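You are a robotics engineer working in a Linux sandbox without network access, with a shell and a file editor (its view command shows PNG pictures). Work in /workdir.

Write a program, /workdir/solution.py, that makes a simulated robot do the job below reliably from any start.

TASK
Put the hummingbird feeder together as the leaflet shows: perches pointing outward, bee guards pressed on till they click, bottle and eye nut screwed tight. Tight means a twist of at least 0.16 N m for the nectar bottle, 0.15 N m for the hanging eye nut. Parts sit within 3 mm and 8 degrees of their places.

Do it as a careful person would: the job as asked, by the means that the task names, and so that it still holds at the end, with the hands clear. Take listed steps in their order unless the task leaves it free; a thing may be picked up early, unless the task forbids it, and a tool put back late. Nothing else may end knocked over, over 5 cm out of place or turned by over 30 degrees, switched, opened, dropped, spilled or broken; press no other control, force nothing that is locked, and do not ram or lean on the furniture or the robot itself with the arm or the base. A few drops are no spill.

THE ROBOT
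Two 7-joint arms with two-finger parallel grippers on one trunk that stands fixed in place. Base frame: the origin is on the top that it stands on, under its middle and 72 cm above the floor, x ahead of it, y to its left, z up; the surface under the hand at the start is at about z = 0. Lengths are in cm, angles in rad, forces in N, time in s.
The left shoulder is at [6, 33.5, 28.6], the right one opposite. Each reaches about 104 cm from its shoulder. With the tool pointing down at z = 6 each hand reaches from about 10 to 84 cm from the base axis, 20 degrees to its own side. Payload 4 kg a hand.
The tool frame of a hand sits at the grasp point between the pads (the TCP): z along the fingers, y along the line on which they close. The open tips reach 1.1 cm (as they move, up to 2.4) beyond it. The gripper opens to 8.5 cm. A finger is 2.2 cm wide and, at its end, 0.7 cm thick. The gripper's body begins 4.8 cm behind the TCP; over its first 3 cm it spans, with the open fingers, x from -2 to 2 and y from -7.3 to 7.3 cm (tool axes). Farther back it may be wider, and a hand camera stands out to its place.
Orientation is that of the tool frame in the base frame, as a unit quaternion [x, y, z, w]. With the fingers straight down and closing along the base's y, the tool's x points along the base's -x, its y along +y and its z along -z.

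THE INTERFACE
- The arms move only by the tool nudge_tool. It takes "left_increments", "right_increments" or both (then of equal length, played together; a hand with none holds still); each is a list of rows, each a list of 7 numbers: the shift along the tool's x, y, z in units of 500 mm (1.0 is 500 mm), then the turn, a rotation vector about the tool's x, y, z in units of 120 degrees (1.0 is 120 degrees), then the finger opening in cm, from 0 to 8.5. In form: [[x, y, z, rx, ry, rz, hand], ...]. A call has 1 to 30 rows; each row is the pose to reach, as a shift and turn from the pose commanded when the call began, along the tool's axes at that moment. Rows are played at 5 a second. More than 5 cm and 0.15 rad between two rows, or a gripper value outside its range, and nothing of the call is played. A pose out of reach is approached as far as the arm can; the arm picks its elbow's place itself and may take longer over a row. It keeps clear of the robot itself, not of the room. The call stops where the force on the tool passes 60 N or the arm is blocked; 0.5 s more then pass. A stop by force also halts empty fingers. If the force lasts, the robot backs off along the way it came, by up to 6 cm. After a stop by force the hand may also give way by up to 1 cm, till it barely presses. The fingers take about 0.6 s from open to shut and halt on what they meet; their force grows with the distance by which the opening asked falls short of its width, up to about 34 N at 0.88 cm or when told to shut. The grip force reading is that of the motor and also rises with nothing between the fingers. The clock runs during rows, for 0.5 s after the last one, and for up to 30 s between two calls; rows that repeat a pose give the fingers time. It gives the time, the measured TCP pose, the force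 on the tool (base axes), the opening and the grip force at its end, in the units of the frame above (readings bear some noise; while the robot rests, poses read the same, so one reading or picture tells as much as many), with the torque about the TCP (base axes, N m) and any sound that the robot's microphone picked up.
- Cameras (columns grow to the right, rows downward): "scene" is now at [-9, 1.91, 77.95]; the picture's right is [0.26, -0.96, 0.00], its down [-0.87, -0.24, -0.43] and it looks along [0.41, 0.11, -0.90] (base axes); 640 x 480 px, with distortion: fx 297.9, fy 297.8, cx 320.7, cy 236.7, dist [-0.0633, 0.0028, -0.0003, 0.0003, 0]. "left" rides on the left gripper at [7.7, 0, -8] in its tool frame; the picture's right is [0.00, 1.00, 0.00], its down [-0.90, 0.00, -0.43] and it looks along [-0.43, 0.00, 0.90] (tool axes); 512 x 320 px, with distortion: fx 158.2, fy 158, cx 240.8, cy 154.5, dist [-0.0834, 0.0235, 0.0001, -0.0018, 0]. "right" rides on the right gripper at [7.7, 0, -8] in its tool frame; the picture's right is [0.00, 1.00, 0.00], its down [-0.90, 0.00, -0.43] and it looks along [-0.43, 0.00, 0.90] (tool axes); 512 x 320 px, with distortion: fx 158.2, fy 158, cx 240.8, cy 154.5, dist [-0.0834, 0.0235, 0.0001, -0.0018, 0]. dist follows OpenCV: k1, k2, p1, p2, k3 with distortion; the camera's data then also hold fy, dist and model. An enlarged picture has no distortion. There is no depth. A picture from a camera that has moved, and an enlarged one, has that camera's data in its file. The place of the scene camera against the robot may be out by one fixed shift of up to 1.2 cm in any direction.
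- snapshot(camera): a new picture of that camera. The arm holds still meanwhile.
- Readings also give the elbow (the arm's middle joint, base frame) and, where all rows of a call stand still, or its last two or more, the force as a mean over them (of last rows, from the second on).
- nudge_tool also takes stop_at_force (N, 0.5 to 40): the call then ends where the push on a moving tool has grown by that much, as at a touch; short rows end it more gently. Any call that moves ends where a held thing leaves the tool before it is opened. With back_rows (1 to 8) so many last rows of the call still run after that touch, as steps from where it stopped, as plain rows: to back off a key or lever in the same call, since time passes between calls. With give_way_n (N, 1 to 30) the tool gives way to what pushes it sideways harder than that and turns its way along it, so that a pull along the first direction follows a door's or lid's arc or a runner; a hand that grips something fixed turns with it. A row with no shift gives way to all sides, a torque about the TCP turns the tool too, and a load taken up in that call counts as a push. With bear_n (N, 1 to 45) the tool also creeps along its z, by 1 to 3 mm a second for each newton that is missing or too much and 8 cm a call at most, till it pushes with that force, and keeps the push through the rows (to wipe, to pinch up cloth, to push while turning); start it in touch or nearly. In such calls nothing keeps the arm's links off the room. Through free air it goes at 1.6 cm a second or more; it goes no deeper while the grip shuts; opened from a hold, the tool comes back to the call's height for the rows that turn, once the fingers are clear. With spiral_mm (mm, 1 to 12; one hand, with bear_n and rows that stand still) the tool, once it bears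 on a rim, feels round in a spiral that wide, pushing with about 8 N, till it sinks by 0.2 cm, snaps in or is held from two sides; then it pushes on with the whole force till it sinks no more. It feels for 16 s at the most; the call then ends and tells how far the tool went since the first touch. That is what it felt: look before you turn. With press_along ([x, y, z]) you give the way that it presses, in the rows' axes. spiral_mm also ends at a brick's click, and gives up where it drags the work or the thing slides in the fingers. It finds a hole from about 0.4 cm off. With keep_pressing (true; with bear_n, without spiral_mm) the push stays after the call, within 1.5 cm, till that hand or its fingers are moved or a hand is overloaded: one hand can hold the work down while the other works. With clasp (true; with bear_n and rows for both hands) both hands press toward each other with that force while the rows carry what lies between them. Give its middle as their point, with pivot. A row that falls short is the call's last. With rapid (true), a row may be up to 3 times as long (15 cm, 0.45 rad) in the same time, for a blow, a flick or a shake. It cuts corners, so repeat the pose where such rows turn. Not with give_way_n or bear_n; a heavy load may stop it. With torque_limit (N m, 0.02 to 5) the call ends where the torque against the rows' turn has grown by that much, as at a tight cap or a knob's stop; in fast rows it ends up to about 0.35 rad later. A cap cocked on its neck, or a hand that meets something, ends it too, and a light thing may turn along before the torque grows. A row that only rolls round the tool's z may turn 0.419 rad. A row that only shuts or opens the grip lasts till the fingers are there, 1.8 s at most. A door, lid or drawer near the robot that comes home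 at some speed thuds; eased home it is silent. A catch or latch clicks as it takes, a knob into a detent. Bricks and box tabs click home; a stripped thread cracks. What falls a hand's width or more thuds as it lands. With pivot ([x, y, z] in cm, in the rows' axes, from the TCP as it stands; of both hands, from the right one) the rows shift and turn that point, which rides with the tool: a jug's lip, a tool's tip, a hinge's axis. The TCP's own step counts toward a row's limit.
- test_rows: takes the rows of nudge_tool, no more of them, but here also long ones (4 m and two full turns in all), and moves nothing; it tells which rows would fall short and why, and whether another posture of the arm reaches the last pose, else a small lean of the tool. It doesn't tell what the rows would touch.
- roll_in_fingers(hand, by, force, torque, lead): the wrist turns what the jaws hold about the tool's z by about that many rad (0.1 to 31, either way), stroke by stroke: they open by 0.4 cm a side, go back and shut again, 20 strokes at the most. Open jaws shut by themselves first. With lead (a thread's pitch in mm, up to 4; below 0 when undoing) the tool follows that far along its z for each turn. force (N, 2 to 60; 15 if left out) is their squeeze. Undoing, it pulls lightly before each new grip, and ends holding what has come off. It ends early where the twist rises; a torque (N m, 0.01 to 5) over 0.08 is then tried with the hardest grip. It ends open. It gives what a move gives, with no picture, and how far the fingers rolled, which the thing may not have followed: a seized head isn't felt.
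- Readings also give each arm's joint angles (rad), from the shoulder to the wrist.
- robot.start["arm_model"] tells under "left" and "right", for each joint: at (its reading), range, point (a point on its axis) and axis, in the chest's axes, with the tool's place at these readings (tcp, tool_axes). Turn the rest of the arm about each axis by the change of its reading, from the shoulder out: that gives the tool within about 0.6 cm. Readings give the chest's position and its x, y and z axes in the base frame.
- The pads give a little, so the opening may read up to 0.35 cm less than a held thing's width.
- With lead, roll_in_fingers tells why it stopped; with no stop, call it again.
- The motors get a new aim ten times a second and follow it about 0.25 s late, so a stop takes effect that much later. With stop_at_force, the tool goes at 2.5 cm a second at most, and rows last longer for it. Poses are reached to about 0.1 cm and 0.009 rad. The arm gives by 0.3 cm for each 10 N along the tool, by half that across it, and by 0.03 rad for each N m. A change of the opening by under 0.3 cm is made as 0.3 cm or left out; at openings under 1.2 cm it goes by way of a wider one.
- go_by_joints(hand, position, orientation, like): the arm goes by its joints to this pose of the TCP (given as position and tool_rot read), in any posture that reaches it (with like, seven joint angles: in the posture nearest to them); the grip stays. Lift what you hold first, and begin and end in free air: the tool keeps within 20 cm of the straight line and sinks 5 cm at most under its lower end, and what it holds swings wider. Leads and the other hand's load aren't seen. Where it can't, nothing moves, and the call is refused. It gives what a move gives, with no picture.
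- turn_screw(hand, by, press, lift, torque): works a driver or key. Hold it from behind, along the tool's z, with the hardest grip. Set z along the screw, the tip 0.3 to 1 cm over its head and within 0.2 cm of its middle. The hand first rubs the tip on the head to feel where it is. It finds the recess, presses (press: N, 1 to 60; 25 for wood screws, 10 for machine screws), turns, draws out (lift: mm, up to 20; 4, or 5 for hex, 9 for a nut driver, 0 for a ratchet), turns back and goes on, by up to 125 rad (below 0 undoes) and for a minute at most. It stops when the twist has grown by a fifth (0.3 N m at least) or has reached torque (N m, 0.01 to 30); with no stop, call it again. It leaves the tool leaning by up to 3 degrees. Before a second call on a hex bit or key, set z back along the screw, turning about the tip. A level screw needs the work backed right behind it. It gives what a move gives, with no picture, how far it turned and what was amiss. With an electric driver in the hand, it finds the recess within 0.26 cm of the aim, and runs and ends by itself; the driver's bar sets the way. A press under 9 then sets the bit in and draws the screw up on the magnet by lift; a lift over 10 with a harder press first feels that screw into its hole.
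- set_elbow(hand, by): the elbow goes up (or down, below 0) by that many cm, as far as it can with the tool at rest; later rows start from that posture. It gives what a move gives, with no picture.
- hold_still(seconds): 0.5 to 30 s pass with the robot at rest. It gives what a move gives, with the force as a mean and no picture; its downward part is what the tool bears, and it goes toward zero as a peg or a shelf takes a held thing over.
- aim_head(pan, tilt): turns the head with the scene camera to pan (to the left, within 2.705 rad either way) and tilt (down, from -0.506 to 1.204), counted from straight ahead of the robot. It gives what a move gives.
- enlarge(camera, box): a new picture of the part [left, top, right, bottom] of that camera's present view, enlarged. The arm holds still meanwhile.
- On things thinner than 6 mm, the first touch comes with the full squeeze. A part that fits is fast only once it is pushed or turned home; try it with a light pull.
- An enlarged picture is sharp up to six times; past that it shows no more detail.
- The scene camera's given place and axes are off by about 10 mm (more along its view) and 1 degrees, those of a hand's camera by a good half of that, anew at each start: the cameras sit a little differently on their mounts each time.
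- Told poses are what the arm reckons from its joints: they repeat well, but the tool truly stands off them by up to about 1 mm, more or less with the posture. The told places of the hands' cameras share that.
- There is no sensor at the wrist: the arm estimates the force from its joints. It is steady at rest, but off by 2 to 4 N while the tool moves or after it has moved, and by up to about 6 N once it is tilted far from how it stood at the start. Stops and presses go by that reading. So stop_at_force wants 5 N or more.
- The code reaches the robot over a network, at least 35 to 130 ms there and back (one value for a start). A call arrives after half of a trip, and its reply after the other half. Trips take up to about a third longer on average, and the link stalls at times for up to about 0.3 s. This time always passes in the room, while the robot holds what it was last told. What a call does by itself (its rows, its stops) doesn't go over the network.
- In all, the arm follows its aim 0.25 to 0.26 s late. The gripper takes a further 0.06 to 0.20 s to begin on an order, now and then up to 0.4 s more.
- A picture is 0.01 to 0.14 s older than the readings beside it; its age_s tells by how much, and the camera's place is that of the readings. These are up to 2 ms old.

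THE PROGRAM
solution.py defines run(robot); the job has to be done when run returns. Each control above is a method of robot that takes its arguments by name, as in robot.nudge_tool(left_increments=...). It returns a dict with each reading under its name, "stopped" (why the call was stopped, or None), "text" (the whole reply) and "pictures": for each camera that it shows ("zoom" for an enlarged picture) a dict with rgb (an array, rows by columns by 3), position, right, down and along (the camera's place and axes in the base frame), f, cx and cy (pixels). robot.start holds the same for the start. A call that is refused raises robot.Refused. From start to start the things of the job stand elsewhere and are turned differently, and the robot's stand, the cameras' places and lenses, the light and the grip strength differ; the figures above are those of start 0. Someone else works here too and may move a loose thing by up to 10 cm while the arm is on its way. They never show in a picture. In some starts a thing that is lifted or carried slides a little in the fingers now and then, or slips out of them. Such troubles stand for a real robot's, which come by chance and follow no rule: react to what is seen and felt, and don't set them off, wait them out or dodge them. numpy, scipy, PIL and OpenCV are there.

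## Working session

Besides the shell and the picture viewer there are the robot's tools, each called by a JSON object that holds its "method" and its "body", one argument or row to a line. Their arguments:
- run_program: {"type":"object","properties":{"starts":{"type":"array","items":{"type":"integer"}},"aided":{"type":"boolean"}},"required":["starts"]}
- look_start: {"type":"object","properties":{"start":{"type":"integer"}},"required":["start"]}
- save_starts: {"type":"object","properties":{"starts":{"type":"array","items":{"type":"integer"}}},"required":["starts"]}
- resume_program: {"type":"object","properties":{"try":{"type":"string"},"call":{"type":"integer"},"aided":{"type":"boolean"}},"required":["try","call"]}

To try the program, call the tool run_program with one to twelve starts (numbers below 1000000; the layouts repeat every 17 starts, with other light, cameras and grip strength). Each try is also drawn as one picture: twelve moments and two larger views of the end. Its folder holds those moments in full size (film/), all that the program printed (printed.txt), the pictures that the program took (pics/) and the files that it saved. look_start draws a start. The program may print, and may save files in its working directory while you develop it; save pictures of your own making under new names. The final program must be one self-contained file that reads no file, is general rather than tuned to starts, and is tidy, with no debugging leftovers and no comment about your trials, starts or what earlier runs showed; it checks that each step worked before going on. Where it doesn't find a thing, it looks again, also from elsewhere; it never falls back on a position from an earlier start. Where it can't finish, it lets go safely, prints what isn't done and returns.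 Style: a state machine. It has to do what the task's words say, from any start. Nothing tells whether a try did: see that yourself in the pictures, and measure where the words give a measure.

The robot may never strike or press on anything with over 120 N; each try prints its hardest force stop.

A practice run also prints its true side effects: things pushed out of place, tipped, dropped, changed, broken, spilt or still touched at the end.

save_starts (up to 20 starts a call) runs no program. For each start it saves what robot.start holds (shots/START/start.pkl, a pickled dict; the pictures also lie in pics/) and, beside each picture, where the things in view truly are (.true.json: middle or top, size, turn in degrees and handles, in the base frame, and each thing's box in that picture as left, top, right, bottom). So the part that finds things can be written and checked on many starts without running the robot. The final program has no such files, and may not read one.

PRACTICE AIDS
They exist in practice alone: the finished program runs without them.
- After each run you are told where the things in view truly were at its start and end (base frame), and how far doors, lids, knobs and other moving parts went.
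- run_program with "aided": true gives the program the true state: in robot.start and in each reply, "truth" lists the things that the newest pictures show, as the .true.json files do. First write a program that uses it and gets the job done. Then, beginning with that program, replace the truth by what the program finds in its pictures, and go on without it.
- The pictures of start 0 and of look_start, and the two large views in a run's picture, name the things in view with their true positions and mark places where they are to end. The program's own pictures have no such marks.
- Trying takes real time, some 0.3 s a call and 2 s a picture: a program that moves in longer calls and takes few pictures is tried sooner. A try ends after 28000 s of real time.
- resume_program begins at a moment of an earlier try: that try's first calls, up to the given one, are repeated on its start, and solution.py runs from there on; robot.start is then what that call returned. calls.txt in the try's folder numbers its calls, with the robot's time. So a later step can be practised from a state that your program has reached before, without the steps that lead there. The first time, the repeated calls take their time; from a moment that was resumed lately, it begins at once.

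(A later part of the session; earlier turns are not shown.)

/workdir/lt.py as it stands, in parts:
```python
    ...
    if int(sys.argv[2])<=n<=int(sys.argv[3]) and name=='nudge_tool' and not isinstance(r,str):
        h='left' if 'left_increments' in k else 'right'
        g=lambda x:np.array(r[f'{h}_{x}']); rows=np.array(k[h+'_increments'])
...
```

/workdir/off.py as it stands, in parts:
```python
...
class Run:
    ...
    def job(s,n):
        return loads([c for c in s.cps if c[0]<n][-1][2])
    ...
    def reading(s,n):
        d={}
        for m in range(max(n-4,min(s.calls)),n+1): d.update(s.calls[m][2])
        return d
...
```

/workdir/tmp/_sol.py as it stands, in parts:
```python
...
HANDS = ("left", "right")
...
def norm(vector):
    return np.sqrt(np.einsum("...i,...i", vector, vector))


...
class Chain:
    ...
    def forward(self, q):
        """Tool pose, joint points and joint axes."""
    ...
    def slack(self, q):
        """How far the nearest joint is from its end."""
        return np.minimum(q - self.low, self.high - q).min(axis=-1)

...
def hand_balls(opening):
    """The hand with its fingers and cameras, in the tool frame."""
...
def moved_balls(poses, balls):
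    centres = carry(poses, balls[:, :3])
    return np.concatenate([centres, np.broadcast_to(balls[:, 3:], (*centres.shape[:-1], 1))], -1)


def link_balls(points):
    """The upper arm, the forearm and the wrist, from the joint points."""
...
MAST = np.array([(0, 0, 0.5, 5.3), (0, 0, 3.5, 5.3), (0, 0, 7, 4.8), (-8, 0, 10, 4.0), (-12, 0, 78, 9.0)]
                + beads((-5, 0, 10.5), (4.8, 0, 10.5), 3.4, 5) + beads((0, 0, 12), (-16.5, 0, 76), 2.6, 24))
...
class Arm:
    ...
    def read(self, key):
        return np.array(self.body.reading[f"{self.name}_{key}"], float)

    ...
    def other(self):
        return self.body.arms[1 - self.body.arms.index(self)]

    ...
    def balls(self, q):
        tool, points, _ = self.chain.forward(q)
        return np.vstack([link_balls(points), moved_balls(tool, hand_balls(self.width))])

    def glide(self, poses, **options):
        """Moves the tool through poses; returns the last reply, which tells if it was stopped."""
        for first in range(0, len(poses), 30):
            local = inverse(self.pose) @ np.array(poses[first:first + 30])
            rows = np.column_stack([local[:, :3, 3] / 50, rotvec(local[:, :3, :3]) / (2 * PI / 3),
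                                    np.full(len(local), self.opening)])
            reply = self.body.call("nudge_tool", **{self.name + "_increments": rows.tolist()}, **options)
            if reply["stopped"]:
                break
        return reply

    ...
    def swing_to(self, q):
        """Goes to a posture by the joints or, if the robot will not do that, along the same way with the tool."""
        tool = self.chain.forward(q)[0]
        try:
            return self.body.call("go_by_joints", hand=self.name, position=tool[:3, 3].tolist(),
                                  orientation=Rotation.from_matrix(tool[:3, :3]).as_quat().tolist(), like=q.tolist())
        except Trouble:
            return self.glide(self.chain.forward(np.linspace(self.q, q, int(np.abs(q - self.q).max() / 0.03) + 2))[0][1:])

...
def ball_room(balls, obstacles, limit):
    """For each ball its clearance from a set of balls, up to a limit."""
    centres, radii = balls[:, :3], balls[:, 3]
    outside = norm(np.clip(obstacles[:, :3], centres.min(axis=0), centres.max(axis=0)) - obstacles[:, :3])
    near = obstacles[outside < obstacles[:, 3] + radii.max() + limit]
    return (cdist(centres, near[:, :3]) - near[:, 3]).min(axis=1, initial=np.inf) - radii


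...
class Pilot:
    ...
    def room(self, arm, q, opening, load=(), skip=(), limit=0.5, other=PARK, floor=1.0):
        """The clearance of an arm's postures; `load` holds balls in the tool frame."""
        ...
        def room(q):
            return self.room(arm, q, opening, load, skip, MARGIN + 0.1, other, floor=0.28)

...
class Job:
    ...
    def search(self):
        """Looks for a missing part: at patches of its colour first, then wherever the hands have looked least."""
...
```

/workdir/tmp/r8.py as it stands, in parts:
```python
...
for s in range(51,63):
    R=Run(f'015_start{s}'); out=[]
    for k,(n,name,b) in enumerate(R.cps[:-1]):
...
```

View /workdir/runs/015_start58/film.png

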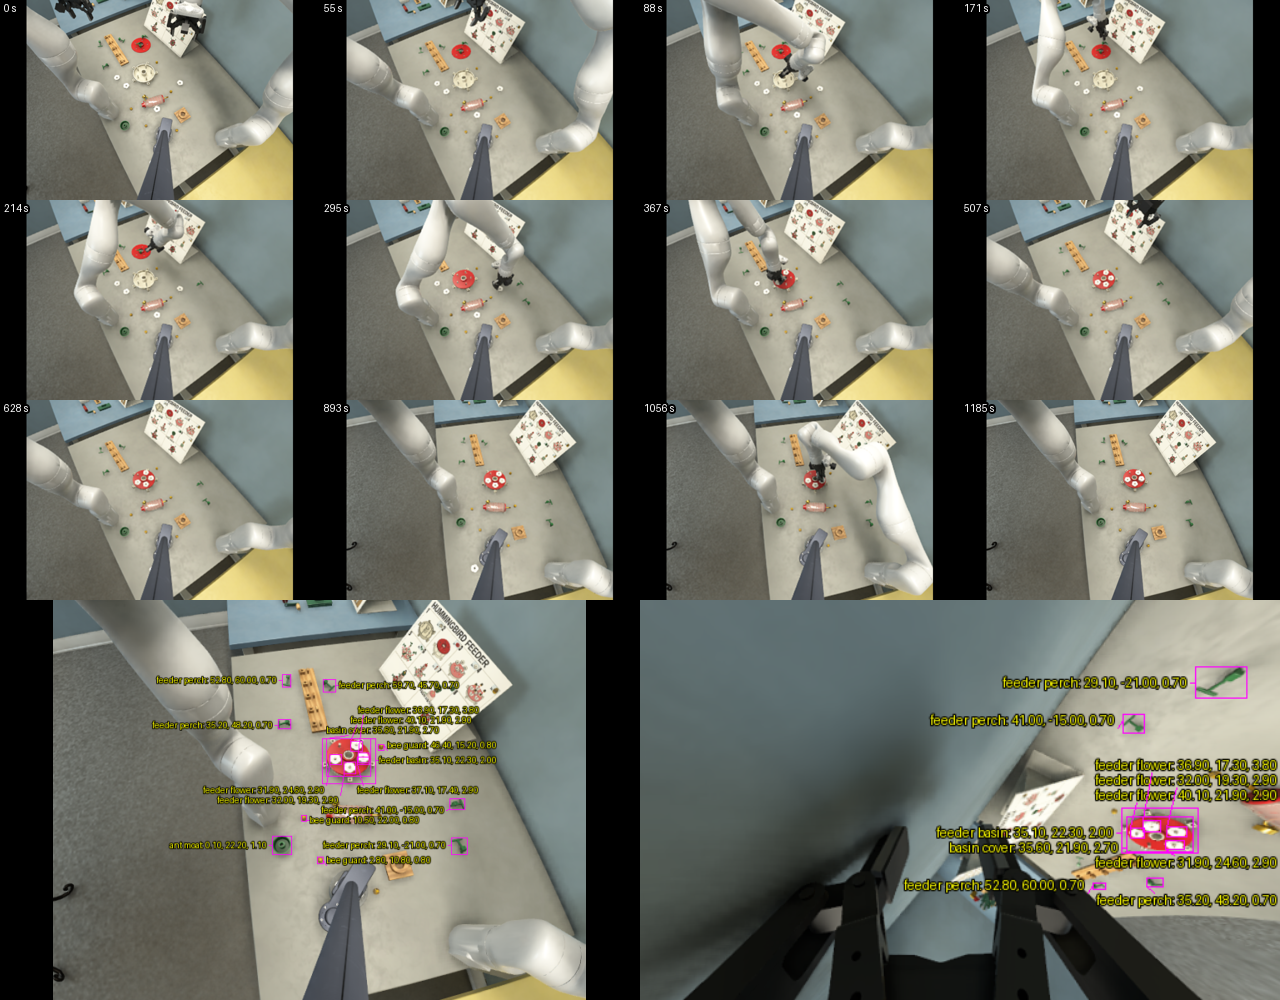

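```bash
cd /workdir && cat > tmp/r9.py <<'E'
exec(open('off.py').read())
import re
for s in range(51,63):
    R=Run(f'015_start{s}')
    for n,nm,k,r in R.log:
        if isinstance(r,str) and nm=='go_by_joints':
            j=R.job(n+1); j.body.reading.update(R.reading(n)); arm=j.body.arms[HANDS.index(k['hand'])]
            q=np.linspace(arm.q,k['like'],30); tools,points,_=arm.chain.forward(q)
            hand=moved_balls(tools,hand_balls(arm.width)); links=link_balls(points); B=np.hstack([hand,links[:,7:]]).reshape(-1,4)
            tips=tools[:,:3,3]
            nx=R.calls.get(n+1,[0,0,{}])[2]
            print(s,n,k['hand'][0],r[:22],'trunk %.1f up %.1f mate %.1f'%(ball_room(B,j.body.trunk,30).min(),ball_room(links[:,:7].reshape(-1,4),MAST,30).min(),ball_room(np.vstack([B,links.reshape(-1,4)]),arm.other.balls(arm.other.q),30).min()),'z %.0f %.0f %.0f dev %.0f slack %.2f'%(tips[0,2],tips[:,2].min(),tips[-1,2],norm(tips-np.linspace(tips[0],tips[-1],30)).max(),arm.chain.slack(q).min()),'dq',(q[-1]-q[0]).round(1),(nx.get('stopped') or '')[:30])
        elif not isinstance(r,str) and nm=='nudge_tool' and 'robot' in r['text'][:400] and 'body' in r['text']:
            j=R.job(n); j.body.reading.update(R.reading(n)); arm=j.body.arms[0 if 'left_increments' in k else 1]
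            tools,points,_=arm.chain.forward(arm.q); hand=moved_balls(tools,hand_balls(arm.width)); links=link_balls(points)
            print('  >>',s,n,arm.name,r['stopped'],re.search(r'[^\n]*body[^\n]*',r['text'])[0][:200],'| hand %.1f fore %.1f up %.1f'%(ball_room(hand,j.body.trunk,30).min(),ball_room(links[7:],j.body.trunk,30).min(),ball_room(links[:7],MAST,30).min()),'mate %.1f'%ball_room(arm.balls(arm.q),arm.other.balls(arm.other.q),30).min())
E
OMP_NUM_THREADS=1 python tmp/r9.py | cut -c1-330
```

```text
51 582 l it found no way there; trunk 20.0 up 27.8 mate inf z 10 10 19 dev 8 slack 0.21 dq [ 1.  -0.1 -0.1 -0.2 -1.   0.7 -0.7] 
51 720 l it found no way there; trunk 6.7 up 19.0 mate 22.5 z 29 28 29 dev 3 slack 0.12 dq [ 1.1  0.8 -0.  -0.8  0.8  0.6  2.3] 
52 566 l it found no way there; trunk 18.3 up 29.1 mate inf z 10 10 18 dev 12 slack 0.21 dq [ 0.7 -0.2  0.2  0.1  1.3  0.9  1. ] 
52 568 l it found no way there; trunk 19.2 up 29.0 mate 42.8 z 18 18 19 dev 6 slack 0.18 dq [ 0.5 -0.2  0.4  0.   1.   0.7  0.1] 
52 570 l it found no way there; trunk 18.7 up 29.4 mate 31.9 z 19 19 19 dev 6 slack 0.16 dq [ 0.3 -0.4  0.5  0.   1.1  0.8 -0.5] 
52 572 l it found no way there; trunk 18.7 up 28.4 mate 31.9 z 19 19 39 dev 7 slack 0.16 dq [ 0.2 -0.6  0.8 -0.6  0.9  1.  -0.9] 
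52 574 l it found no way there; trunk 29.5 up 28.5 mate 24.5 z 39 39 59 dev 8 slack 0.80 dq [ 0.2 -0.6  0.9 -0.3  1.   1.1 -1.2] 
52 576 l it found no way there; trunk 31.5 up 28.2 mate 19.3 z 59 59 70 dev 6 slack 0.46 dq [ 0.2 -0.6  0.9 -0.2  0.9  1.  -1.4] 
52 578 l it found no way there; trunk 21.6 up 27.4 mate 6.2 z 70 37 37 dev 9 slack 0.07 dq [ 0.4 -0.4  1.   0.6  1.   0.8 -1.4] 
52 580 l it found no way there; trunk 16.1 up 26.9 mate 17.3 z 37 20 20 dev 5 slack 0.24 dq [ 0.3 -0.4  0.8  0.3  1.   0.7 -1.3] 
52 582 l it found no way there; trunk 12.9 up 27.0 mate 19.3 z 20 14 14 dev 4 slack 0.28 dq [ 0.3 -0.4  0.7  0.2  1.   0.7 -1.2] 
52 584 l it found no way there; trunk 12.9 up 27.7 mate 23.3 z 14 14 42 dev 9 slack 0.29 dq [ 0.  -0.5  0.7 -0.6  0.9  1.  -1.2] 
52 586 l it found no way there; trunk 30.0 up 28.2 mate 20.5 z 42 42 62 dev 8 slack 0.11 dq [ 0.1 -0.6  0.9 -0.3  1.   1.1 -1.4] 
53 803 l it found no way there; trunk 5.1 up 17.7 mate 4.4 z 9 9 20 dev 10 slack 0.76 dq [-0.4  0.1  0.   0.1  1.   1.4  2. ] 
54 616 l it found no way there; trunk 31.5 up 25.5 mate 36.9 z 18 17 17 dev 12 slack 1.08 dq [ 0.2  0.   0.1 -0.1  1.   1.3 -1.3] 
55 567 l it found no way there; trunk 31.8 up 24.0 mate 28.9 z 26 16 16 dev 7 slack 0.75 dq [ 0.3 -0.1 -0.1  0.3 -1.  -0.9  0.6] 
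56 420 l it found no way there; trunk 0.1 up 11.9 mate 0.7 z 12 8 8 dev 2 slack 0.56 dq [ 0.5  0.   0.  -0.2  0.7 -0.1  0.4] 
57 158 r it found no way there; trunk 25.8 up 22.8 mate 38.5 z 22 22 30 dev 5 slack 0.44 dq [ 0.3  0.2  0.2 -0.3  0.6 -0.6  0.5] stopped in row 19 (right hand)
58 410 r it found no way there; trunk -7.2 up 4.2 mate 6.9 z 47 19 19 dev 4 slack 0.35 dq [ 0.7  0.6  0.  -0.   0.1  0.2 -0.4] 
61 368 r it found no way there; trunk 6.5 up 27.8 mate inf z 9 8 16 dev 7 slack 0.05 dq [ 1.3 -0.6 -0.1 -0.3  0.7 -0.3  1.6] 
61 705 r it found no way there; trunk 18.8 up 28.5 mate inf z 16 14 14 dev 4 slack 0.16 dq [ 0.2 -0.1  0.1  0.   0.4  0.8 -0.7] 
61 806 r it found no way there; trunk 6.1 up 11.1 mate inf z 23 23 24 dev 1 slack 0.24 dq [ 0.7  0.3  0.4 -0.1 -0.3 -0.1 -0.3] 
62 611 l it found no way there; trunk 22.6 up 17.5 mate 11.1 z 40 9 9 dev 4 slack 0.24 dq [ 0.3  0.4 -0.2 -0.   0.   0.4 -1.5] 
62 699 l it found no way there; trunk 18.6 up 28.2 mate 34.3 z 16 15 22 dev 8 slack 0.15 dq [-0.2 -0.3  0.1 -0.2  0.5  1.7 -1. ] 
62 701 l it found no way there; trunk 23.2 up 28.2 mate 31.4 z 21 21 27 dev 6 slack 0.34 dq [ 0.5 -0.1  0.8 -0.5  0.7  1.2 -0.9] 
62 703 l it found no way there; trunk 27.2 up 27.2 mate 28.3 z 28 26 28 dev 5 slack 0.68 dq [ 0.3 -0.4  0.9 -0.2  0.7  1.  -1. ] 
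62 826 l it found no way there; trunk 24.4 up 21.8 mate 30.9 z 28 28 41 dev 5 slack 0.50 dq [-0.4 -0.3 -0.   0.1  0.7 -0.8  0. ] 
62 849 l it found no way there; trunk 17.1 up 13.4 mate 34.8 z 17 17 34 dev 9 slack 0.34 dq [-0.3  0.  -0.6 -0.4 -1.3  1.1  0.5] 
```

```bash
cd /workdir && cat > tmp/r9.py <<'E'
exec(open('off.py').read())
ok=[];bad=[]
for s in range(51,63):
    R=Run(f'015_start{s}'); last=None
    for n,nm,k,r in R.log:
        if nm=='go_by_joints' and last is not None:
            q0=np.array(last[k['hand']+'_joint angles']); q1=np.array(k['like'])
            (bad if isinstance(r,str) else ok).append((s,n,q0,q1,None if isinstance(r,str) else np.array(r[k['hand']+'_joint angles'])))
        if not isinstance(r,str) and 'left_joint angles' in r: last=r
for s,n,a,b,_ in bad: print(s,n,a,b)
print(len(ok)); e=np.array([np.abs(c-b).max() for _,_,a,b,c in ok]); print(np.percentile(e,[50,90,99]))
for s,n,a,b,c in ok:
    if np.abs(c-b).max()>.25: print('OFF',s,n,a,b,c)
print('ok with |q6|<.3 at goal',sum(abs(b[5])<.3 for _,_,a,b,c in ok),'crossing',sum(a[5]*b[5]<0 for _,_,a,b,c in ok))
E
OMP_NUM_THREADS=1 python tmp/r9.py | cut -c1-200; grep -A3 -B3 "410\|409" runs/015_start58/log.txt | cut -c1-200 | head -20; grep -i "body" runs/015_start56/log.txt | cut -c1-300
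```

```text
51 582 [-1.14  0.45  0.18  2.25  2.07 -0.51 -1.02] [-0.1   0.36  0.09  2.07  1.03  0.24 -1.75]
51 720 [-0.04 -0.39  0.01  2.34 -0.55  1.01 -1.78] [1.02 0.38 0.   1.58 0.27 1.63 0.51]
52 566 [-1.34  0.62 -1.02  2.18 -2.41 -0.75 -1.89] [-0.68  0.42 -0.82  2.25 -1.07  0.13 -0.89]
52 568 [-0.93  0.71 -1.33  2.24 -1.72 -0.32 -0.18] [-0.47  0.46 -0.98  2.28 -0.73  0.34 -0.03]
52 570 [-0.65  1.02 -1.64  2.28 -1.94 -0.59  1.19] [-0.33  0.62 -1.13  2.3  -0.84  0.21  0.65]
52 572 [-0.42  1.06 -1.6   2.3  -1.8  -0.46  1.65] [-0.21  0.48 -0.8   1.65 -0.9   0.52  0.77]
52 574 [-0.41  1.11 -1.81  1.64 -1.93 -0.68  2.25] [-0.2   0.5  -0.91  1.32 -0.97  0.41  1.07]
52 576 [-0.31  1.01 -1.87  1.31 -1.85 -0.55  2.6 ] [-0.15  0.46 -0.93  1.16 -0.93  0.47  1.24]
52 578 [-0.2   0.96 -1.99  1.16 -1.89 -0.59  2.99] [ 0.16  0.56 -1.    1.74 -0.87  0.2   1.63]
52 580 [ 0.02  0.95 -1.58  1.74 -1.76 -0.42  2.81] [ 0.27  0.56 -0.79  2.03 -0.8   0.28  1.55]
52 582 [ 0.02  0.99 -1.46  2.03 -1.87 -0.49  2.77] [ 0.27  0.58 -0.74  2.18 -0.86  0.25  1.52]
52 584 [-0.02  0.99 -1.37  2.17 -1.87 -0.45  2.62] [-0.01  0.44 -0.69  1.59 -0.94  0.52  1.42]
52 586 [-0.28  1.02 -1.74  1.58 -1.99 -0.62  2.94] [-0.14  0.46 -0.87  1.29 -0.99  0.44  1.58]
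53 803 [ 1.11  1.01 -0.51  1.11 -2.29 -1.08 -1.52] [ 0.73  1.07 -0.5   1.17 -1.28  0.34  0.45]
54 616 [ 0.28  0.83 -0.14  1.38 -1.85 -0.64  1.41] [ 0.52  0.88 -0.06  1.25 -0.9   0.62  0.08]
55 567 [ 0.44  0.97 -0.04  1.02 -1.1   0.13 -2.3 ] [ 0.74  0.82 -0.12  1.36 -2.15 -0.82 -1.67]
56 420 [ 0.89  0.86 -0.03  1.34 -0.66  1.12  2.06] [ 1.41  0.91 -0.    1.18  0.    1.05  2.5 ]
57 158 [ 0.59  0.35  0.46  2.02  0.58  0.27 -2.27] [ 0.89  0.53  0.62  1.77  1.16 -0.31 -1.73]
58 410 [ 1.86  0.26 -0.05  1.12  0.28  1.51 -2.17] [ 2.52  0.86 -0.    1.1   0.34  1.69 -2.57]
61 368 [-1.78  0.85  0.18  2.41 -0.85  1.02 -2.94] [-0.5   0.25  0.05  2.1  -0.17  0.76 -1.3 ]
61 705 [-0.96  0.38 -0.25  2.25 -1.52 -0.52  0.93] [-0.74  0.33 -0.15  2.3  -1.17  0.32  0.21]
61 806 [-1.38 -0.3  -1.35  2.22  0.06  1.16 -0.96] [-0.72 -0.02 -0.95  2.12 -0.21  1.09 -1.22]
62 611 [ 0.76  0.85  0.18  0.4   0.11  1.39 -1.16] [ 1.06  1.28  0.01  0.36  0.15  1.8  -2.67]
62 699 [ 0.04  0.73 -0.98  2.31 -1.28 -1.25  0.64] [-0.18  0.48 -0.89  2.12 -0.76  0.43 -0.39]
62 701 [-0.39  1.08 -1.66  2.12 -1.99 -0.63  0.94] [ 0.1   0.93 -0.84  1.62 -1.26  0.53  0.05]
62 703 [-0.05  1.52 -1.73  1.62 -1.91 -0.47  1.2 ] [ 0.27  1.08 -0.87  1.42 -1.21  0.54  0.22]
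62 826 [ 0.84  0.36 -0.05  1.84  1.15  0.53  0.5 ] [ 0.48  0.08 -0.05  1.96  1.84 -0.32  0.54]
62 849 [ 1.42  0.42  1.25  2.12  2.63 -0.93  0.11] [1.11 0.46 0.63 1.74 1.32 0.17 0.58]
2272
[0.02 0.06 0.13]
OFF 51 824 [ 0.24  0.   -0.31  1.98  0.01  1.14  2.65] [ 0.56 -0.03  0.01  1.9   0.    1.26  2.68] [ 0.24 -0.02 -0.31  1.89  0.    1.26  2.68]
OFF 51 831 [-0.45  0.1   0.05  2.16 -0.56  1.26  2.35] [ 0.55 -0.03  0.01  1.9   0.    1.26  2.68] [ 0.09 -0.01 -0.44  1.89 -0.01  1.26  2.7 ]
OFF 51 954 [ 0.6   0.12 -0.03  1.78  0.08  1.41  0.41] [ 1.28 -0.02  0.01  2.08  0.54  1.26  1.12] [ 0.89 -0.01 -0.38  2.07  0.54  1.25  1.13]
OFF 53 828 [ 0.95  0.3  -0.06  1.8   0.02  1.05  0.59] [ 0.36  0.08  0.04  1.95 -0.01  1.1   1.45] [ 0.76  0.23 -0.04  1.85  0.01  1.06  0.86]
OFF 57 69 [-0.62  0.38  0.    1.92  0.    0.85 -2.53] [-0.99  0.38 -0.98  2.03 -0.93  0.19 -2.72] [-0.59  0.42 -0.07  1.85 -0.1   0.88 -2.6 ]
OFF 61 838 [-1.72  0.18  0.01  2.22  0.    0.75  0.09] [-0.42  0.4  -0.    1.86 -0.    0.88 -1.23] [-0.84  0.33  0.04  1.99 -0.02  0.83 -0.76]
ok with |q6|<.3 at goal 40 crossing 35
   421 nudge_tool  {'left hand out of reach, approached as far as the arm can': "row 22 (row 22: the arm would meet the robot's body; short by 0.7 cm and 0.07 rad)"}
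   424 nudge_tool  {'left hand out of reach, approached as far as the arm can': "row 1 (row 1: the arm would meet the robot's body; short by 1.1 cm and 0.035 rad)"}
   425 nudge_tool  {'left hand out of reach, approached as far as the arm can': "row 2 (row 2: the arm would meet the robot's body; short by 0.5 cm and 0.0 rad)"}
   428 nudge_tool  {'left hand out of reach, approached as far as the arm can': "row 1 (row 1: the arm would meet the robot's body; short by 0.7 cm and 0.052 rad)"}
```

```bash
cd /workdir && cat > tmp/r9.py <<'E'
exec(open('off.py').read())
R=Run('015_start58'); j=R.job(410); j.body.reading.update(R.reading(410)); arm=j.body.arms[1]
for n,nm,k,r in R.log:
    if 404<=n<=412: print(n,nm,k.get('hand'),np.array(k.get('like',[])),r if isinstance(r,str) else (np.array(r['right_joint angles']),r['stopped'],[ (a,b) for a,b in r.items() if 'reach' in a]))
q=np.linspace(arm.q,[2.52,0.86,0,1.1,0.34,1.69,-2.57],10); print(j.pilot.room(arm,q,arm.width,limit=3,other=arm.other.q), arm.chain.forward(q)[0][:,:3,3])
E
OMP_NUM_THREADS=1 python tmp/r9.py | cut -c1-300
```

```text
404 nudge_tool None [] (array([ 0.  , -0.04, -0.01,  0.81,  0.02,  1.62, -1.28]), "stopped in row 5 (right hand): the force on the tool changed by as much as was asked; the commanded pose now lies on the row's line, as far along as the tool got", [])
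405 go_by_joints right [ 0.   -0.1   0.    1.    0.    1.5  -1.28] (array([-0.  , -0.1 , -0.02,  1.  ,  0.02,  1.5 , -1.29]), None, [])
406 go_by_joints left [ 1.66  0.87 -0.65  1.03  0.25  1.68  2.52] (array([-0.  , -0.1 , -0.02,  1.  ,  0.02,  1.5 , -1.29]), None, [])
407 go_by_joints left [ 1.14  0.31 -0.55  1.01  0.28  1.76  2.82] (array([-0.  , -0.1 , -0.02,  1.  ,  0.02,  1.49, -1.3 ]), None, [])
408 go_by_joints left [ 0.   -0.1   0.    1.    0.    1.5   2.52] (array([-0.  , -0.1 , -0.02,  1.  ,  0.02,  1.49, -1.3 ]), None, [])
409 go_by_joints right [ 1.23 -0.34 -0.05  1.12  0.19  1.34 -1.75] (array([ 1.24, -0.34, -0.04,  1.12,  0.2 ,  1.35, -1.76]), None, [])
410 go_by_joints right [ 1.88  0.26 -0.02  1.11  0.27  1.52 -2.16] (array([ 1.86,  0.26, -0.05,  1.12,  0.28,  1.51, -2.17]), None, [])
410 go_by_joints right [ 2.52  0.86 -0.    1.1   0.34  1.69 -2.57] it found no way there; nothing moved
411 nudge_tool None [] (array([ 1.56,  0.68, -1.18,  1.08,  0.89,  1.83, -2.68]), None, [('right hand out of reach, approached as far as the arm can', "row 8 (row 8: the arm would meet the robot's body; short by 1.9 cm and 0.035 rad)")])
412 nudge_tool None [] (array([ 1.62,  0.66, -1.15,  0.94,  0.9 ,  1.93, -2.6 ]), None, [])
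[-6.91 -6.78 -5.14 -5.92 -5.57 -2.29  0.16  2.99  3.    3.  ] [[ -2.17  16.1   46.52]
 [ -5.48  16.02  43.2 ]
 [ -8.73  15.5   39.91]
 [-11.88  14.57  36.66]
 [-14.86  13.26  33.46]
 [-17.63  11.6   30.33]
 [-20.16   9.64  27.27]
 [-22.4    7.4   24.31]
 [-24.34   4.95  21.45]
 [-25.95   2.34  18.7 ]]
```

```bash
cd /workdir && wc -l src/*.py && cat src/i_plan.py
```

```text
   123 src/a_frames.py
   104 src/b_solids.py
   190 src/c_parts.py
   176 src/d_kin.py
   400 src/e_vision.py
   345 src/f_finding.py
   197 src/g_robot.py
   182 src/h_world.py
   341 src/i_plan.py
   620 src/j_job.py
  2678 total


# ---------------------------------------------------------------- planning

LIFT, MARGIN = 6.0, 2.0
GAPS = (0.3, 0.55, 0.9)


class Grasps:
    """All the ways to hold a part of some kind, as tool poses in the part's frame."""

    def __init__(self, kind):
        sides, depths = (values.ravel() for values in np.meshgrid(
            np.arange(-0.9, 1.0, 0.3), (-0.1, 0.15, 0.3, 0.45, 0.6, 0.8, 1.1, 1.5, 2.0)))
        part, records = Thing(kind, np.eye(4)), []
        for grip, roll in itertools.product(kind.grips, np.arange(36) * 10 * DEG):
            across = unit(cross(grip.axis, Z if abs(grip.axis[2]) < 0.99 else X))
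            centre = frame(np.column_stack([across, grip.axis, cross(across, grip.axis)]), grip.places.mean(axis=0))
            centre, tip = centre @ turn(Y * roll), tip_reach(grip.width)
            tools = centre @ np.array([shift(side, 0, depth - tip) for side, depth in zip(sides, depths)])
            places = carry(inverse(centre), grip.places)
            inside = np.minimum(1.1 - np.abs(places[:, 0] - sides[:, None]), depths[:, None] - places[:, 2])
            quality = (0.8 * ramp(inside, -0.1, 0.25) + 0.2 * ramp(inside, 0.25, 0.9)).mean(axis=1)
            balls = moved_balls(tools, hand_balls(round(grip.width + 2 * GAPS[0], 1))).reshape(-1, 4)
            room = (part.distance(balls[:, :3], balls[:, 3] + 0.2) - balls[:, 3]).reshape(len(tools), -1).min(axis=1)
            wider = carry(inverse(centre), kind.solid.cloud)
            wider = wider[np.abs(wider[:, 1]) > grip.width / 2 + 0.12]
            room[((np.abs(wider[:, 0] - sides[:, None]) < 1.2) & (np.abs(wider[:, 2] - depths[:, None] + 1.9) < 2)).any(axis=1)] = 0
            family = len(records)
            records += [(tools[k], quality[k], grip.width, grip.exact, family)
                        for k in np.flatnonzero((room > 0.1) & (quality > 0.3))]
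        self.tools, self.quality, self.widths, self.exact, self.families = map(np.array, zip(*records))
        slant = angle(carry(self.tools, [(7.7, 0, -8)])[:, 0], Z)
        self.blindness = np.maximum(np.abs(slant - 32 * DEG) - 15 * DEG, 0)
        marks = np.array([[(x, y * (width / 2 + 1.05), tip_reach(width)) for x in (-1.1, 1.1) for y in (-1, 1)]
                          + [(0, 0, -11.6), (-4, 0, -10.8), (8.4, 0, -9.6)] for width in self.widths])
        self.marks = np.float32(marks @ np.swapaxes(self.tools[:, :3, :3], 1, 2) + self.tools[:, None, :3, 3])

    def screen(self, chain, poses, floor, index):
        """For part poses and grasps: whether the arm may reach with the hand above a floor, and the tool's lean."""
        tools = self.tools[index]
        heights = np.float32(poses[:, 2, :3]) @ self.marks[index].reshape(-1, 3).T
        heights = (heights.reshape(len(poses), len(index), 7) - np.float32([0, 0, 0, 0, 4.6, 2.2, 2.5])).min(axis=2)
        reached = chain.within_reach(carry(poses, tools[:, :3, 3] - chain.hand * tools[:, :3, 2]))
        lean = np.arccos(np.clip(-poses[:, 2, :3] @ tools[:, :3, 2].T, -1, 1))
        return reached & (heights + poses[:, 2, 3:] > floor + 0.16), lean


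grasps_of = functools.lru_cache(None)(Grasps)


class Goal:
    """Poses, any of which would do for a part; with `step`, they are seats on the feeder."""

    def __init__(self, poses, step=None, costs=0.0):
        self.poses, self.step, self.costs = np.array(poses), step, costs + np.zeros(len(poses))
        self.floor = self.poses[0, 2, 3] if step else 0.0
        self.lean = step.lean if step else PI / 2

    def way_up(self, tool, kind):
        """The corners of the way from the tool's pose at the goal to where it hovers before."""
        if not self.step:
            return [shift(Z * LIFT) @ tool]
        above = shift(Z * (self.step.entry + 3)) @ tool
        return [above, shift(1.5 * Z - unit(tool[:3, 0] * (1, 1, 0)) * min(kind.girth + 1, 8)) @ above]


class Visit:
    """A call of the hand at a tool pose, with its postures backed off empty and raised with the part."""

    def __init__(self, tool, opening, backed, raised):
        self.tool, self.opening, self.backed, self.raised = tool, opening, backed, raised


class Plan:
    """How an arm takes a part to a goal. The part is expected to turn by `twist` as the fingers shut."""

    def __init__(self, arm, grasp, width, twist, goal, pick, place):
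        self.arm, self.grasp, self.width, self.twist = arm, grasp, width, twist
        self.goal, self.pick, self.place = goal, pick, place
        self.end = place.tool @ inverse(grasp)


def twisted(part, twist):
    return turn_about(Z * twist, part.middle) @ part.pose


def effort(chain, q, reference):
    """The cost of postures: the way there, and how awkward they are."""
    way = np.abs(q - reference)
    return (way.max(axis=-1) + way.mean(axis=-1) + np.abs(q[..., 2]) + 0.3 * np.abs(q[..., 4])
            + 0.8 * (q[..., 5] * reference[5] < 0) + 2 * np.maximum(0.3 - np.abs(q[..., 5]), 0)
            + 4 * np.maximum(0.3 - chain.slack(q), 0))


class Pilot:
    """Plans the arms' motions among the things, and moves them through free air."""

    def __init__(self, body, world):
        self.body, self.world, self.random = body, world, np.random.default_rng(0)
        self.misses = 0

    def room(self, arm, q, opening, load=(), skip=(), limit=0.5, other=PARK, floor=1.0):
        """The clearance of an arm's postures; `load` holds balls in the tool frame."""
        tools, points, _ = arm.chain.forward(q)
        hand = moved_balls(tools, np.vstack([hand_balls(round(opening, 1)), *load]))
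        links, mate = link_balls(points), arm.other.balls(other)
        upper = links[:, :7]
        folded = norm(hand[:, :, None, :3] - upper[:, None, :, :3]) - hand[:, :, None, 3] - upper[:, None, :, 3]
        lower = np.hstack([hand, links[:, 7:]])
        sheets = [(sheet.distance(links[..., :3], 10 + limit) - links[..., 3]).min(axis=1) - 2.5
                  for sheet in self.world.of(LEAFLET)]
        return np.min([self.world.clearance(lower, np.vstack([self.body.trunk, mate]), skip, limit, floor),
                       self.world.clearance(upper, np.vstack([MAST, arm.other.column, mate]), skip, limit),
                       folded.min(axis=(1, 2)), *sheets], axis=0)

    def escapes(self, arm, q):
        """A posture, and some others above and behind it."""
        tool, result = arm.chain.forward(q)[0], [q]
        for height, back in ((7, 0), (0, 12), (14, 5), (30, 0)):
            path, able = arm.chain.follow(q, between(tool, shift(Z * height) @ tool @ shift(0, 0, -back), 3.5))
            result.append(path[-1] if able else q - np.eye(7)[1] * (height + back / 3) / 70)
        return result

    def route(self, arm, start, goal, opening, load=(), skip=(), other=PARK):
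        """A short list of postures that leads to a goal by straight and free joint moves, if there is any."""
        ends = np.array([start, goal])

        def room(q):
            return self.room(arm, q, opening, load, skip, MARGIN + 0.1, other, floor=0.28)

        tight, tips = room(ends), arm.chain.forward(ends)[0][:, :3, 3]
        nodes = [*self.escapes(arm, ends[0]), *self.escapes(arm, ends[1])]
        middle = (nodes[4] + nodes[9]) / 2
        scatter = np.random.default_rng(self.misses).normal(0, 0.35, (14, 7))
        detours = [np.r_[middle[0], PARK[1:6], middle[6]], *(middle + scatter)]
        nodes += [q for q in detours if arm.chain.slack(q) > 0.1]

        @functools.lru_cache(None)
        def free(a, b):
            q = np.linspace(nodes[a], nodes[b], int(np.abs(nodes[b] - nodes[a]).max() / 0.025) + 2)
            away = cdist(arm.chain.forward(q)[0][:, :3, 3], tips)
            need = np.minimum((tight - 0.25 + 0.13 * np.maximum(away - 4, 0)).min(axis=1), MARGIN)
            return all((room(q[part]) >= need[part]).all() for part in (np.s_[::6], np.s_[:]))

        chains = [list(dict.fromkeys([0, a, *via, b, 5])) for a in range(5) for b in range(5, 10)
                  for via in [[], *([k] for k in range(10, len(nodes)))]]
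        heights = arm.chain.forward(nodes)[0][:, 2, 3] * bool(load)
        chains.sort(key=lambda chain: heights[chain].max() / 25
                    + sum(0.3 + np.abs(nodes[b] - nodes[a]).max() for a, b in zip(chain, chain[1:])))
        return next(([nodes[k] for k in chain] for chain in chains
                     if free(chain[-2], 5) and all(map(free, chain, chain[1:]))), None)

    def pieces(self, arm, a, b):
        """Splits a joint move until the tool keeps near the straight line of each piece."""
        tips = arm.chain.forward(np.linspace(a, b, 9))[0][:, :3, 3]
        if norm(tips - np.linspace(tips[0], tips[-1], 9)).max() < 13 and tips[:, 2].min() > tips[[0, -1], 2].min() - 3:
            return [b]
        return self.pieces(arm, a, (a + b) / 2) + self.pieces(arm, (a + b) / 2, b)

    def travel(self, arm, goal):
        """Takes an arm to a posture; tells whether there was a way."""
        for _ in range(3):
            route = self.route(arm, arm.q, goal, arm.width, arm.cargo, other=arm.other.q)
            if route is None:
                break
            for q in [q for a, b in zip(route, route[1:]) for q in self.pieces(arm, a, b)]:
                stopped = np.abs(arm.q - q).max() > 0.005 and arm.swing_to(q)["stopped"]
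                if stopped or arm.lost_load:
                    raise Trouble(f"the {arm.name} arm was stopped on its way: {stopped}")
                if not arm.is_at(q):
                    break
            else:
                return True
        return np.less(gap(arm.pose, arm.chain.forward(goal)[0]), (0.6, 0.05)).all()

    def reach(self, arm, goal):
        """Takes an arm to a posture, by way of its parking place if need be."""
        if not (self.travel(arm, goal) or self.travel(arm, parking(goal)) and self.travel(arm, goal)):
            self.misses += 1
            raise Trouble(f"the {arm.name} arm finds no way to its goal")

    def park(self, arm):
        if not arm.parked:
            self.reach(arm, parking(arm.q))

    def go(self, arm, goal):
        self.park(arm.other)
        self.reach(arm, goal)

    def face(self, arm, point, earlier=(), besides=()):
        """Takes a hand's camera to a good view of a point, unlike the earlier camera poses; tells if it did."""
        self.park(arm.other)
        sight = np.array([-np.sin(12 * DEG), 0, np.cos(12 * DEG)])
        choices = list(itertools.product((24, 31, 40, 52), np.arange(12) * PI / 6, np.array([-62, -48, -35, -12, 10, 30]) * DEG))
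        tools = np.array([shift(point) @ pointing(azimuth, lean) @ shift(-distance * sight - arm.mount[:3, 3])
                          for distance, azimuth, lean in choices])
        distance, _, lean = np.transpose(choices)
        cameras = tools @ arm.mount
        cost = (distance - 24) / 8 + np.abs(np.abs(lean + 12 * DEG) - 23 * DEG) * 2
        for camera in earlier:
            cost += 2 * np.exp(-(angle(cameras[:, :3, 0], camera[:3, 0]) / 1.2) ** 2)
            cost += 2 * np.exp(-(angle(cameras[:, :3, 3] - point, camera[:3, 3] - point) / 0.4) ** 2)
        line = point + unit(cameras[:, None, :3, 3] - point) * np.r_[2.5:10:1.0, 10:24:2.0][:, None]
        blocked = self.world.clearance(np.pad(line, ((0, 0), (0, 0), (0, 1)), constant_values=0.5), self.body.trunk, besides) < 0
        index, q = arm.chain.postures(tools, (0.0, 0.6, -0.6))
        order = np.argsort((cost + 5 * blocked)[index] + 0.6 * effort(arm.chain, q, arm.q))
        free = (k for batch in np.array_split(order, len(order) // 20 + 1) if len(batch)
                for k in batch[self.room(arm, q[batch], arm.width, arm.cargo, limit=3) > 2.5])
        return any(self.travel(arm, q[k]) for k in itertools.islice(free, 6))

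    def leeway(self, arm, q, axis, opening, skip):
        """How far the tool can turn from a posture about an upright axis: counter-clockwise and clockwise."""
        tool, spans = arm.chain.forward(q)[0], []
        for way in (Z, -Z):
            path = arm.chain.follow(q, [turn_about(way * a, axis) @ tool for a in np.arange(1, 36) * 0.15])[0]
            free = (self.room(arm, path, opening, skip=skip) > -0.05) & (arm.chain.slack(path) > 0.03) & (np.abs(path[:, 6]) < 2.75)
            spans.append(0.15 * np.cumprod(free).sum())
        return spans

    def stand_over(self, arms, tools, opening, skip, rise, turning=0.0):
        """Takes a hand to a height over one of the tool poses, with room for turning; returns the arm and that pose."""
        for arm in arms:
            index, q = arm.chain.postures(tools, (0.0, 0.45, -0.45))
            raised, able = arm.chain.follow(q, [shift(Z * rise * share) @ np.array(tools)[index] for share in (0.3, 0.6, 1)])
            for k in np.argsort(effort(arm.chain, q, arm.q) + 0.5 * bool(turning) * arm.chain.sense[6] * q[:, 6])[:12]:
                if (able[k] and self.room(arm, np.vstack([q[k], raised[:, k]]), opening, skip=skip).min() > -0.05
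                        and (not turning or sum(self.leeway(arm, q[k], tools[0][:3, 3], opening, skip)) > turning)):
                    arm.grip(opening)
                    self.go(arm, raised[-1, k])
                    return arm, tools[index[k]]
        raise Trouble("no hand can stand over the feeder")

    def widest_gaps(self, tools, widths, skip):
        """For each tool pose the widest free gap between pad and part, or 0 if there is none."""
        gaps, index = np.zeros(len(tools)), np.arange(len(tools))
        for gap in GAPS:
            if len(index):
                balls = np.array([moved_balls(tools[k], hand_balls(round(widths[k] + 2 * gap, 1))) for k in index])
                index = index[self.world.clearance(balls, self.body.trunk, skip, 0.1) > 0]
                gaps[index] = gap
        return gaps

    def visit(self, arm, tool, width, gap, load, way_up, skip, reference):
        """The best visit to a tool pose, if there is any."""
        chain, opening = arm.chain, max(width + 2 * gap, 1.3)
        q = chain.postures([tool])[1]
        if not len(q):
            return None
        backed, able = chain.follow(q, between(tool, tool @ shift(0, 0, -BACK), 1.25))
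        raised, fit_to = chain.follow(q, [pose for a, b in zip([tool, *way_up], way_up) for pose in between(a, b, 1.25)])
        for k in np.argsort(effort(chain, q, reference)):
            if (able[k] and fit_to[k] and self.room(arm, np.vstack([q[k], backed[:, k]]), opening, skip=skip).min() > -0.05
                    and self.room(arm, raised[:, k], width, skip=skip).min() > -0.05
                    and self.room(arm, raised[-3:, k], width, [load], skip).min() > 0):
                return Visit(tool, opening, backed[-1, k], raised[-1, k])
        return None

    def placing(self, arm, kind, grasp, width, goal, skip, reference):
        """The best visit that takes a part in a given grasp to a goal, if there is any."""
        tools = goal.poses @ grasp
        lean = angle(tools[:, :3, 2], -Z)
        able = (lean < goal.lean) & arm.chain.within_reach(tools[:, :3, 3] - arm.chain.hand * tools[:, :3, 2])
        able &= moved_balls(tools, finger_balls(width))[..., 2].min(axis=1) > goal.floor + 0.45
        cost = 0.6 * lean ** 3 + goal.costs + 0.03 * angle(tools[:, :3, 0], arm.chain.forward(reference)[0][:3, 0])
        tools = tools[able][np.argsort(cost[able])[:32]]
        gaps, load = self.widest_gaps(tools, np.full(len(tools), width), skip), moved_balls(inverse(grasp), kind.balls)
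        visits = (self.visit(arm, tools[k], width, gaps[k], load, goal.way_up(tools[k], kind), skip, reference)
                  for k in np.flatnonzero(gaps)[:5])
        return next(filter(None, visits), None)

    def transfer(self, arm, part, goal, skip=(), twist=0.0):
        """A plan for an arm to take a part to a goal with one grasp, if there is any."""
        kind, start, skip = part.kind, twisted(part, twist), (part, *skip)
        spin = turn(Z * np.arctan2(start[2, 1], start[2, 0]) * (kind.period < FIFTH and abs(start[2, 2]) < 0.95))
        grasps = grasps_of(kind)
        index = np.flatnonzero(grasps.exact | (goal.step is None))
        able, lean = grasps.screen(arm.chain, (start @ spin)[None], max(part.cloud[:, 2].min(), -0.05), index)
        index = index[able[0]]
        score = grasps.quality[index] + 0.1 * grasps.exact[index] - 0.1 * lean[able] - 0.4 * lean[able] ** 3
        score -= grasps.blindness[index] * bool(goal.step)
        able, lean = grasps.screen(arm.chain, goal.poses @ spin, goal.floor, index)
        picks = start @ spin @ grasps.tools[index]
        score += np.where(able & (lean < goal.lean), -0.1 * lean - 0.6 * lean ** 3 - goal.costs[:, None], -np.inf).max(axis=0)
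        score += self.random.uniform(0, 0.02, len(index)) - 0.02 * angle(picks[:, :3, 0], arm.pose[:3, 0])
        order = np.argsort(-score)[:min(np.isfinite(score).sum(), 3000)]
        widths, families, failures = grasps.widths[index], grasps.families[index], collections.Counter()
        for batch in np.array_split(order, len(order) // 150 + 1):
            gaps = self.widest_gaps(picks[batch], widths[batch], skip)
            for k, gap in sorted(zip(batch, gaps), key=lambda pair: -score[pair[0]] - 0.3 * pair[1]):
                if gap < GAPS[-1 if twist else 0] or failures[families[k]] >= 10 or len(failures) > 40:
                    continue
                grasp = spin @ grasps.tools[index[k]]
                load = moved_balls(inverse(grasp), kind.balls)
                pick = self.visit(arm, picks[k], widths[k], gap, load, [shift(Z * LIFT) @ picks[k]], skip, arm.q)
                place = pick and self.placing(arm, kind, grasp, widths[k], goal, skip, pick.raised)
                if (place and self.route(arm, parking(pick.backed), pick.backed, pick.opening, skip=skip[1:])
                        and self.route(arm, pick.raised, place.raised, widths[k], [load], skip)):
                    return Plan(arm, grasp, widths[k], twist, goal, pick, place)
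                failures[families[k]] += 2 if pick and not place else 5
        return None

    def in_the_way(self, plan, part):
        """The loose things that a plan would touch."""
        balls = np.vstack([moved_balls(visit.tool @ shift(0, 0, -back), hand_balls(round(visit.opening, 1)))
                           for visit in (plan.pick, plan.place) for back in (0, BACK)]
                          + [moved_balls(plan.end, part.kind.balls)])
        return [thing for thing in self.world.loose if thing is not part
                and (thing.distance(balls[:, :3], balls[:, 3] + 1) - balls[:, 3]).min() < thing.doubt]

    def clear_spots(self, arm, part, count=2):
        """Places on the table with room all round, where this arm and, if possible, the other one can work."""
        spots = grid((35, 0), 66, 3)
        spots = spots[on_table(self.world.table, spots, 10) & (norm(spots - self.world.basin.middle) > 19 + part.solid.radius)]
        balls = np.column_stack([spots[:, :2], np.full(len(spots), 13.0), np.zeros(len(spots))])
        room = np.min([ball_room(balls, self.body.trunk, 20) - 5]
                      + [thing.distance(spots, 20.0) - 6 * (thing.kind is LEAFLET) for thing in self.world.all_but(part)]
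                      + [norm(spots - spot) + 1 for _, spot in self.world.hints], axis=0) - part.solid.radius
        strain = [np.maximum(np.abs(norm(spots[:, :2] - one.chain.shoulder[:2]) - 50) - 10, 0) for one in (arm, arm.other)]
        cost = (0.3 * strain[0] + 0.1 * strain[1] + 0.03 * norm(spots - self.world.basin.middle)
                + 0.5 * np.maximum(10 - room, 0) + 50 * (room < 2.5) + self.random.uniform(0, 0.5, len(spots)))
        chosen = []
        for _ in range(count):
            chosen.append(spots[cost.argmin()])
            cost[norm(spots - chosen[-1]) < 9] = np.inf
        return chosen

    def resting_places(self, arm, part):
        """Goals that lay a part in a clear spot: in its handiest rest, tipped from that more and more, or as it is."""
        kind, spots = part.kind, self.clear_spots(arm, part)
        for lies in (*kind.drops, [kind.at_rest(part.pose)[0]]):
            lies = [kind.lowered(shift(-carry(lie, kind.solid.middle)) @ lie) for lie in lies]
            poses = np.array([shift(spot) @ turn(Z * yaw) @ lie for spot in spots for yaw in np.arange(8) * PI / 4 for lie in lies])
            yield Goal([*poses, *shift(Z * 0.7) @ poses], costs=np.repeat([0, 0.35], len(poses)))

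    def set_aside(self, arms, part, skip=()):
        """A plan that lays a part in a clear spot, the handiest way up that can be had."""
        goals = [list(self.resting_places(arm, part)) for arm in arms]
        tries = [(arm, goal, 0) for rank in zip(*goals) for arm, goal in zip(arms, rank)]
        tries += [(arm, own[-1], twist) for twist in (0.25, -0.25, 0.5, -0.5) for arm, own in zip(arms, goals) if part.kind is PERCH]
        return next(filter(None, (self.transfer(arm, part, goal, skip, twist) for arm, goal, twist in tries)), None)
```

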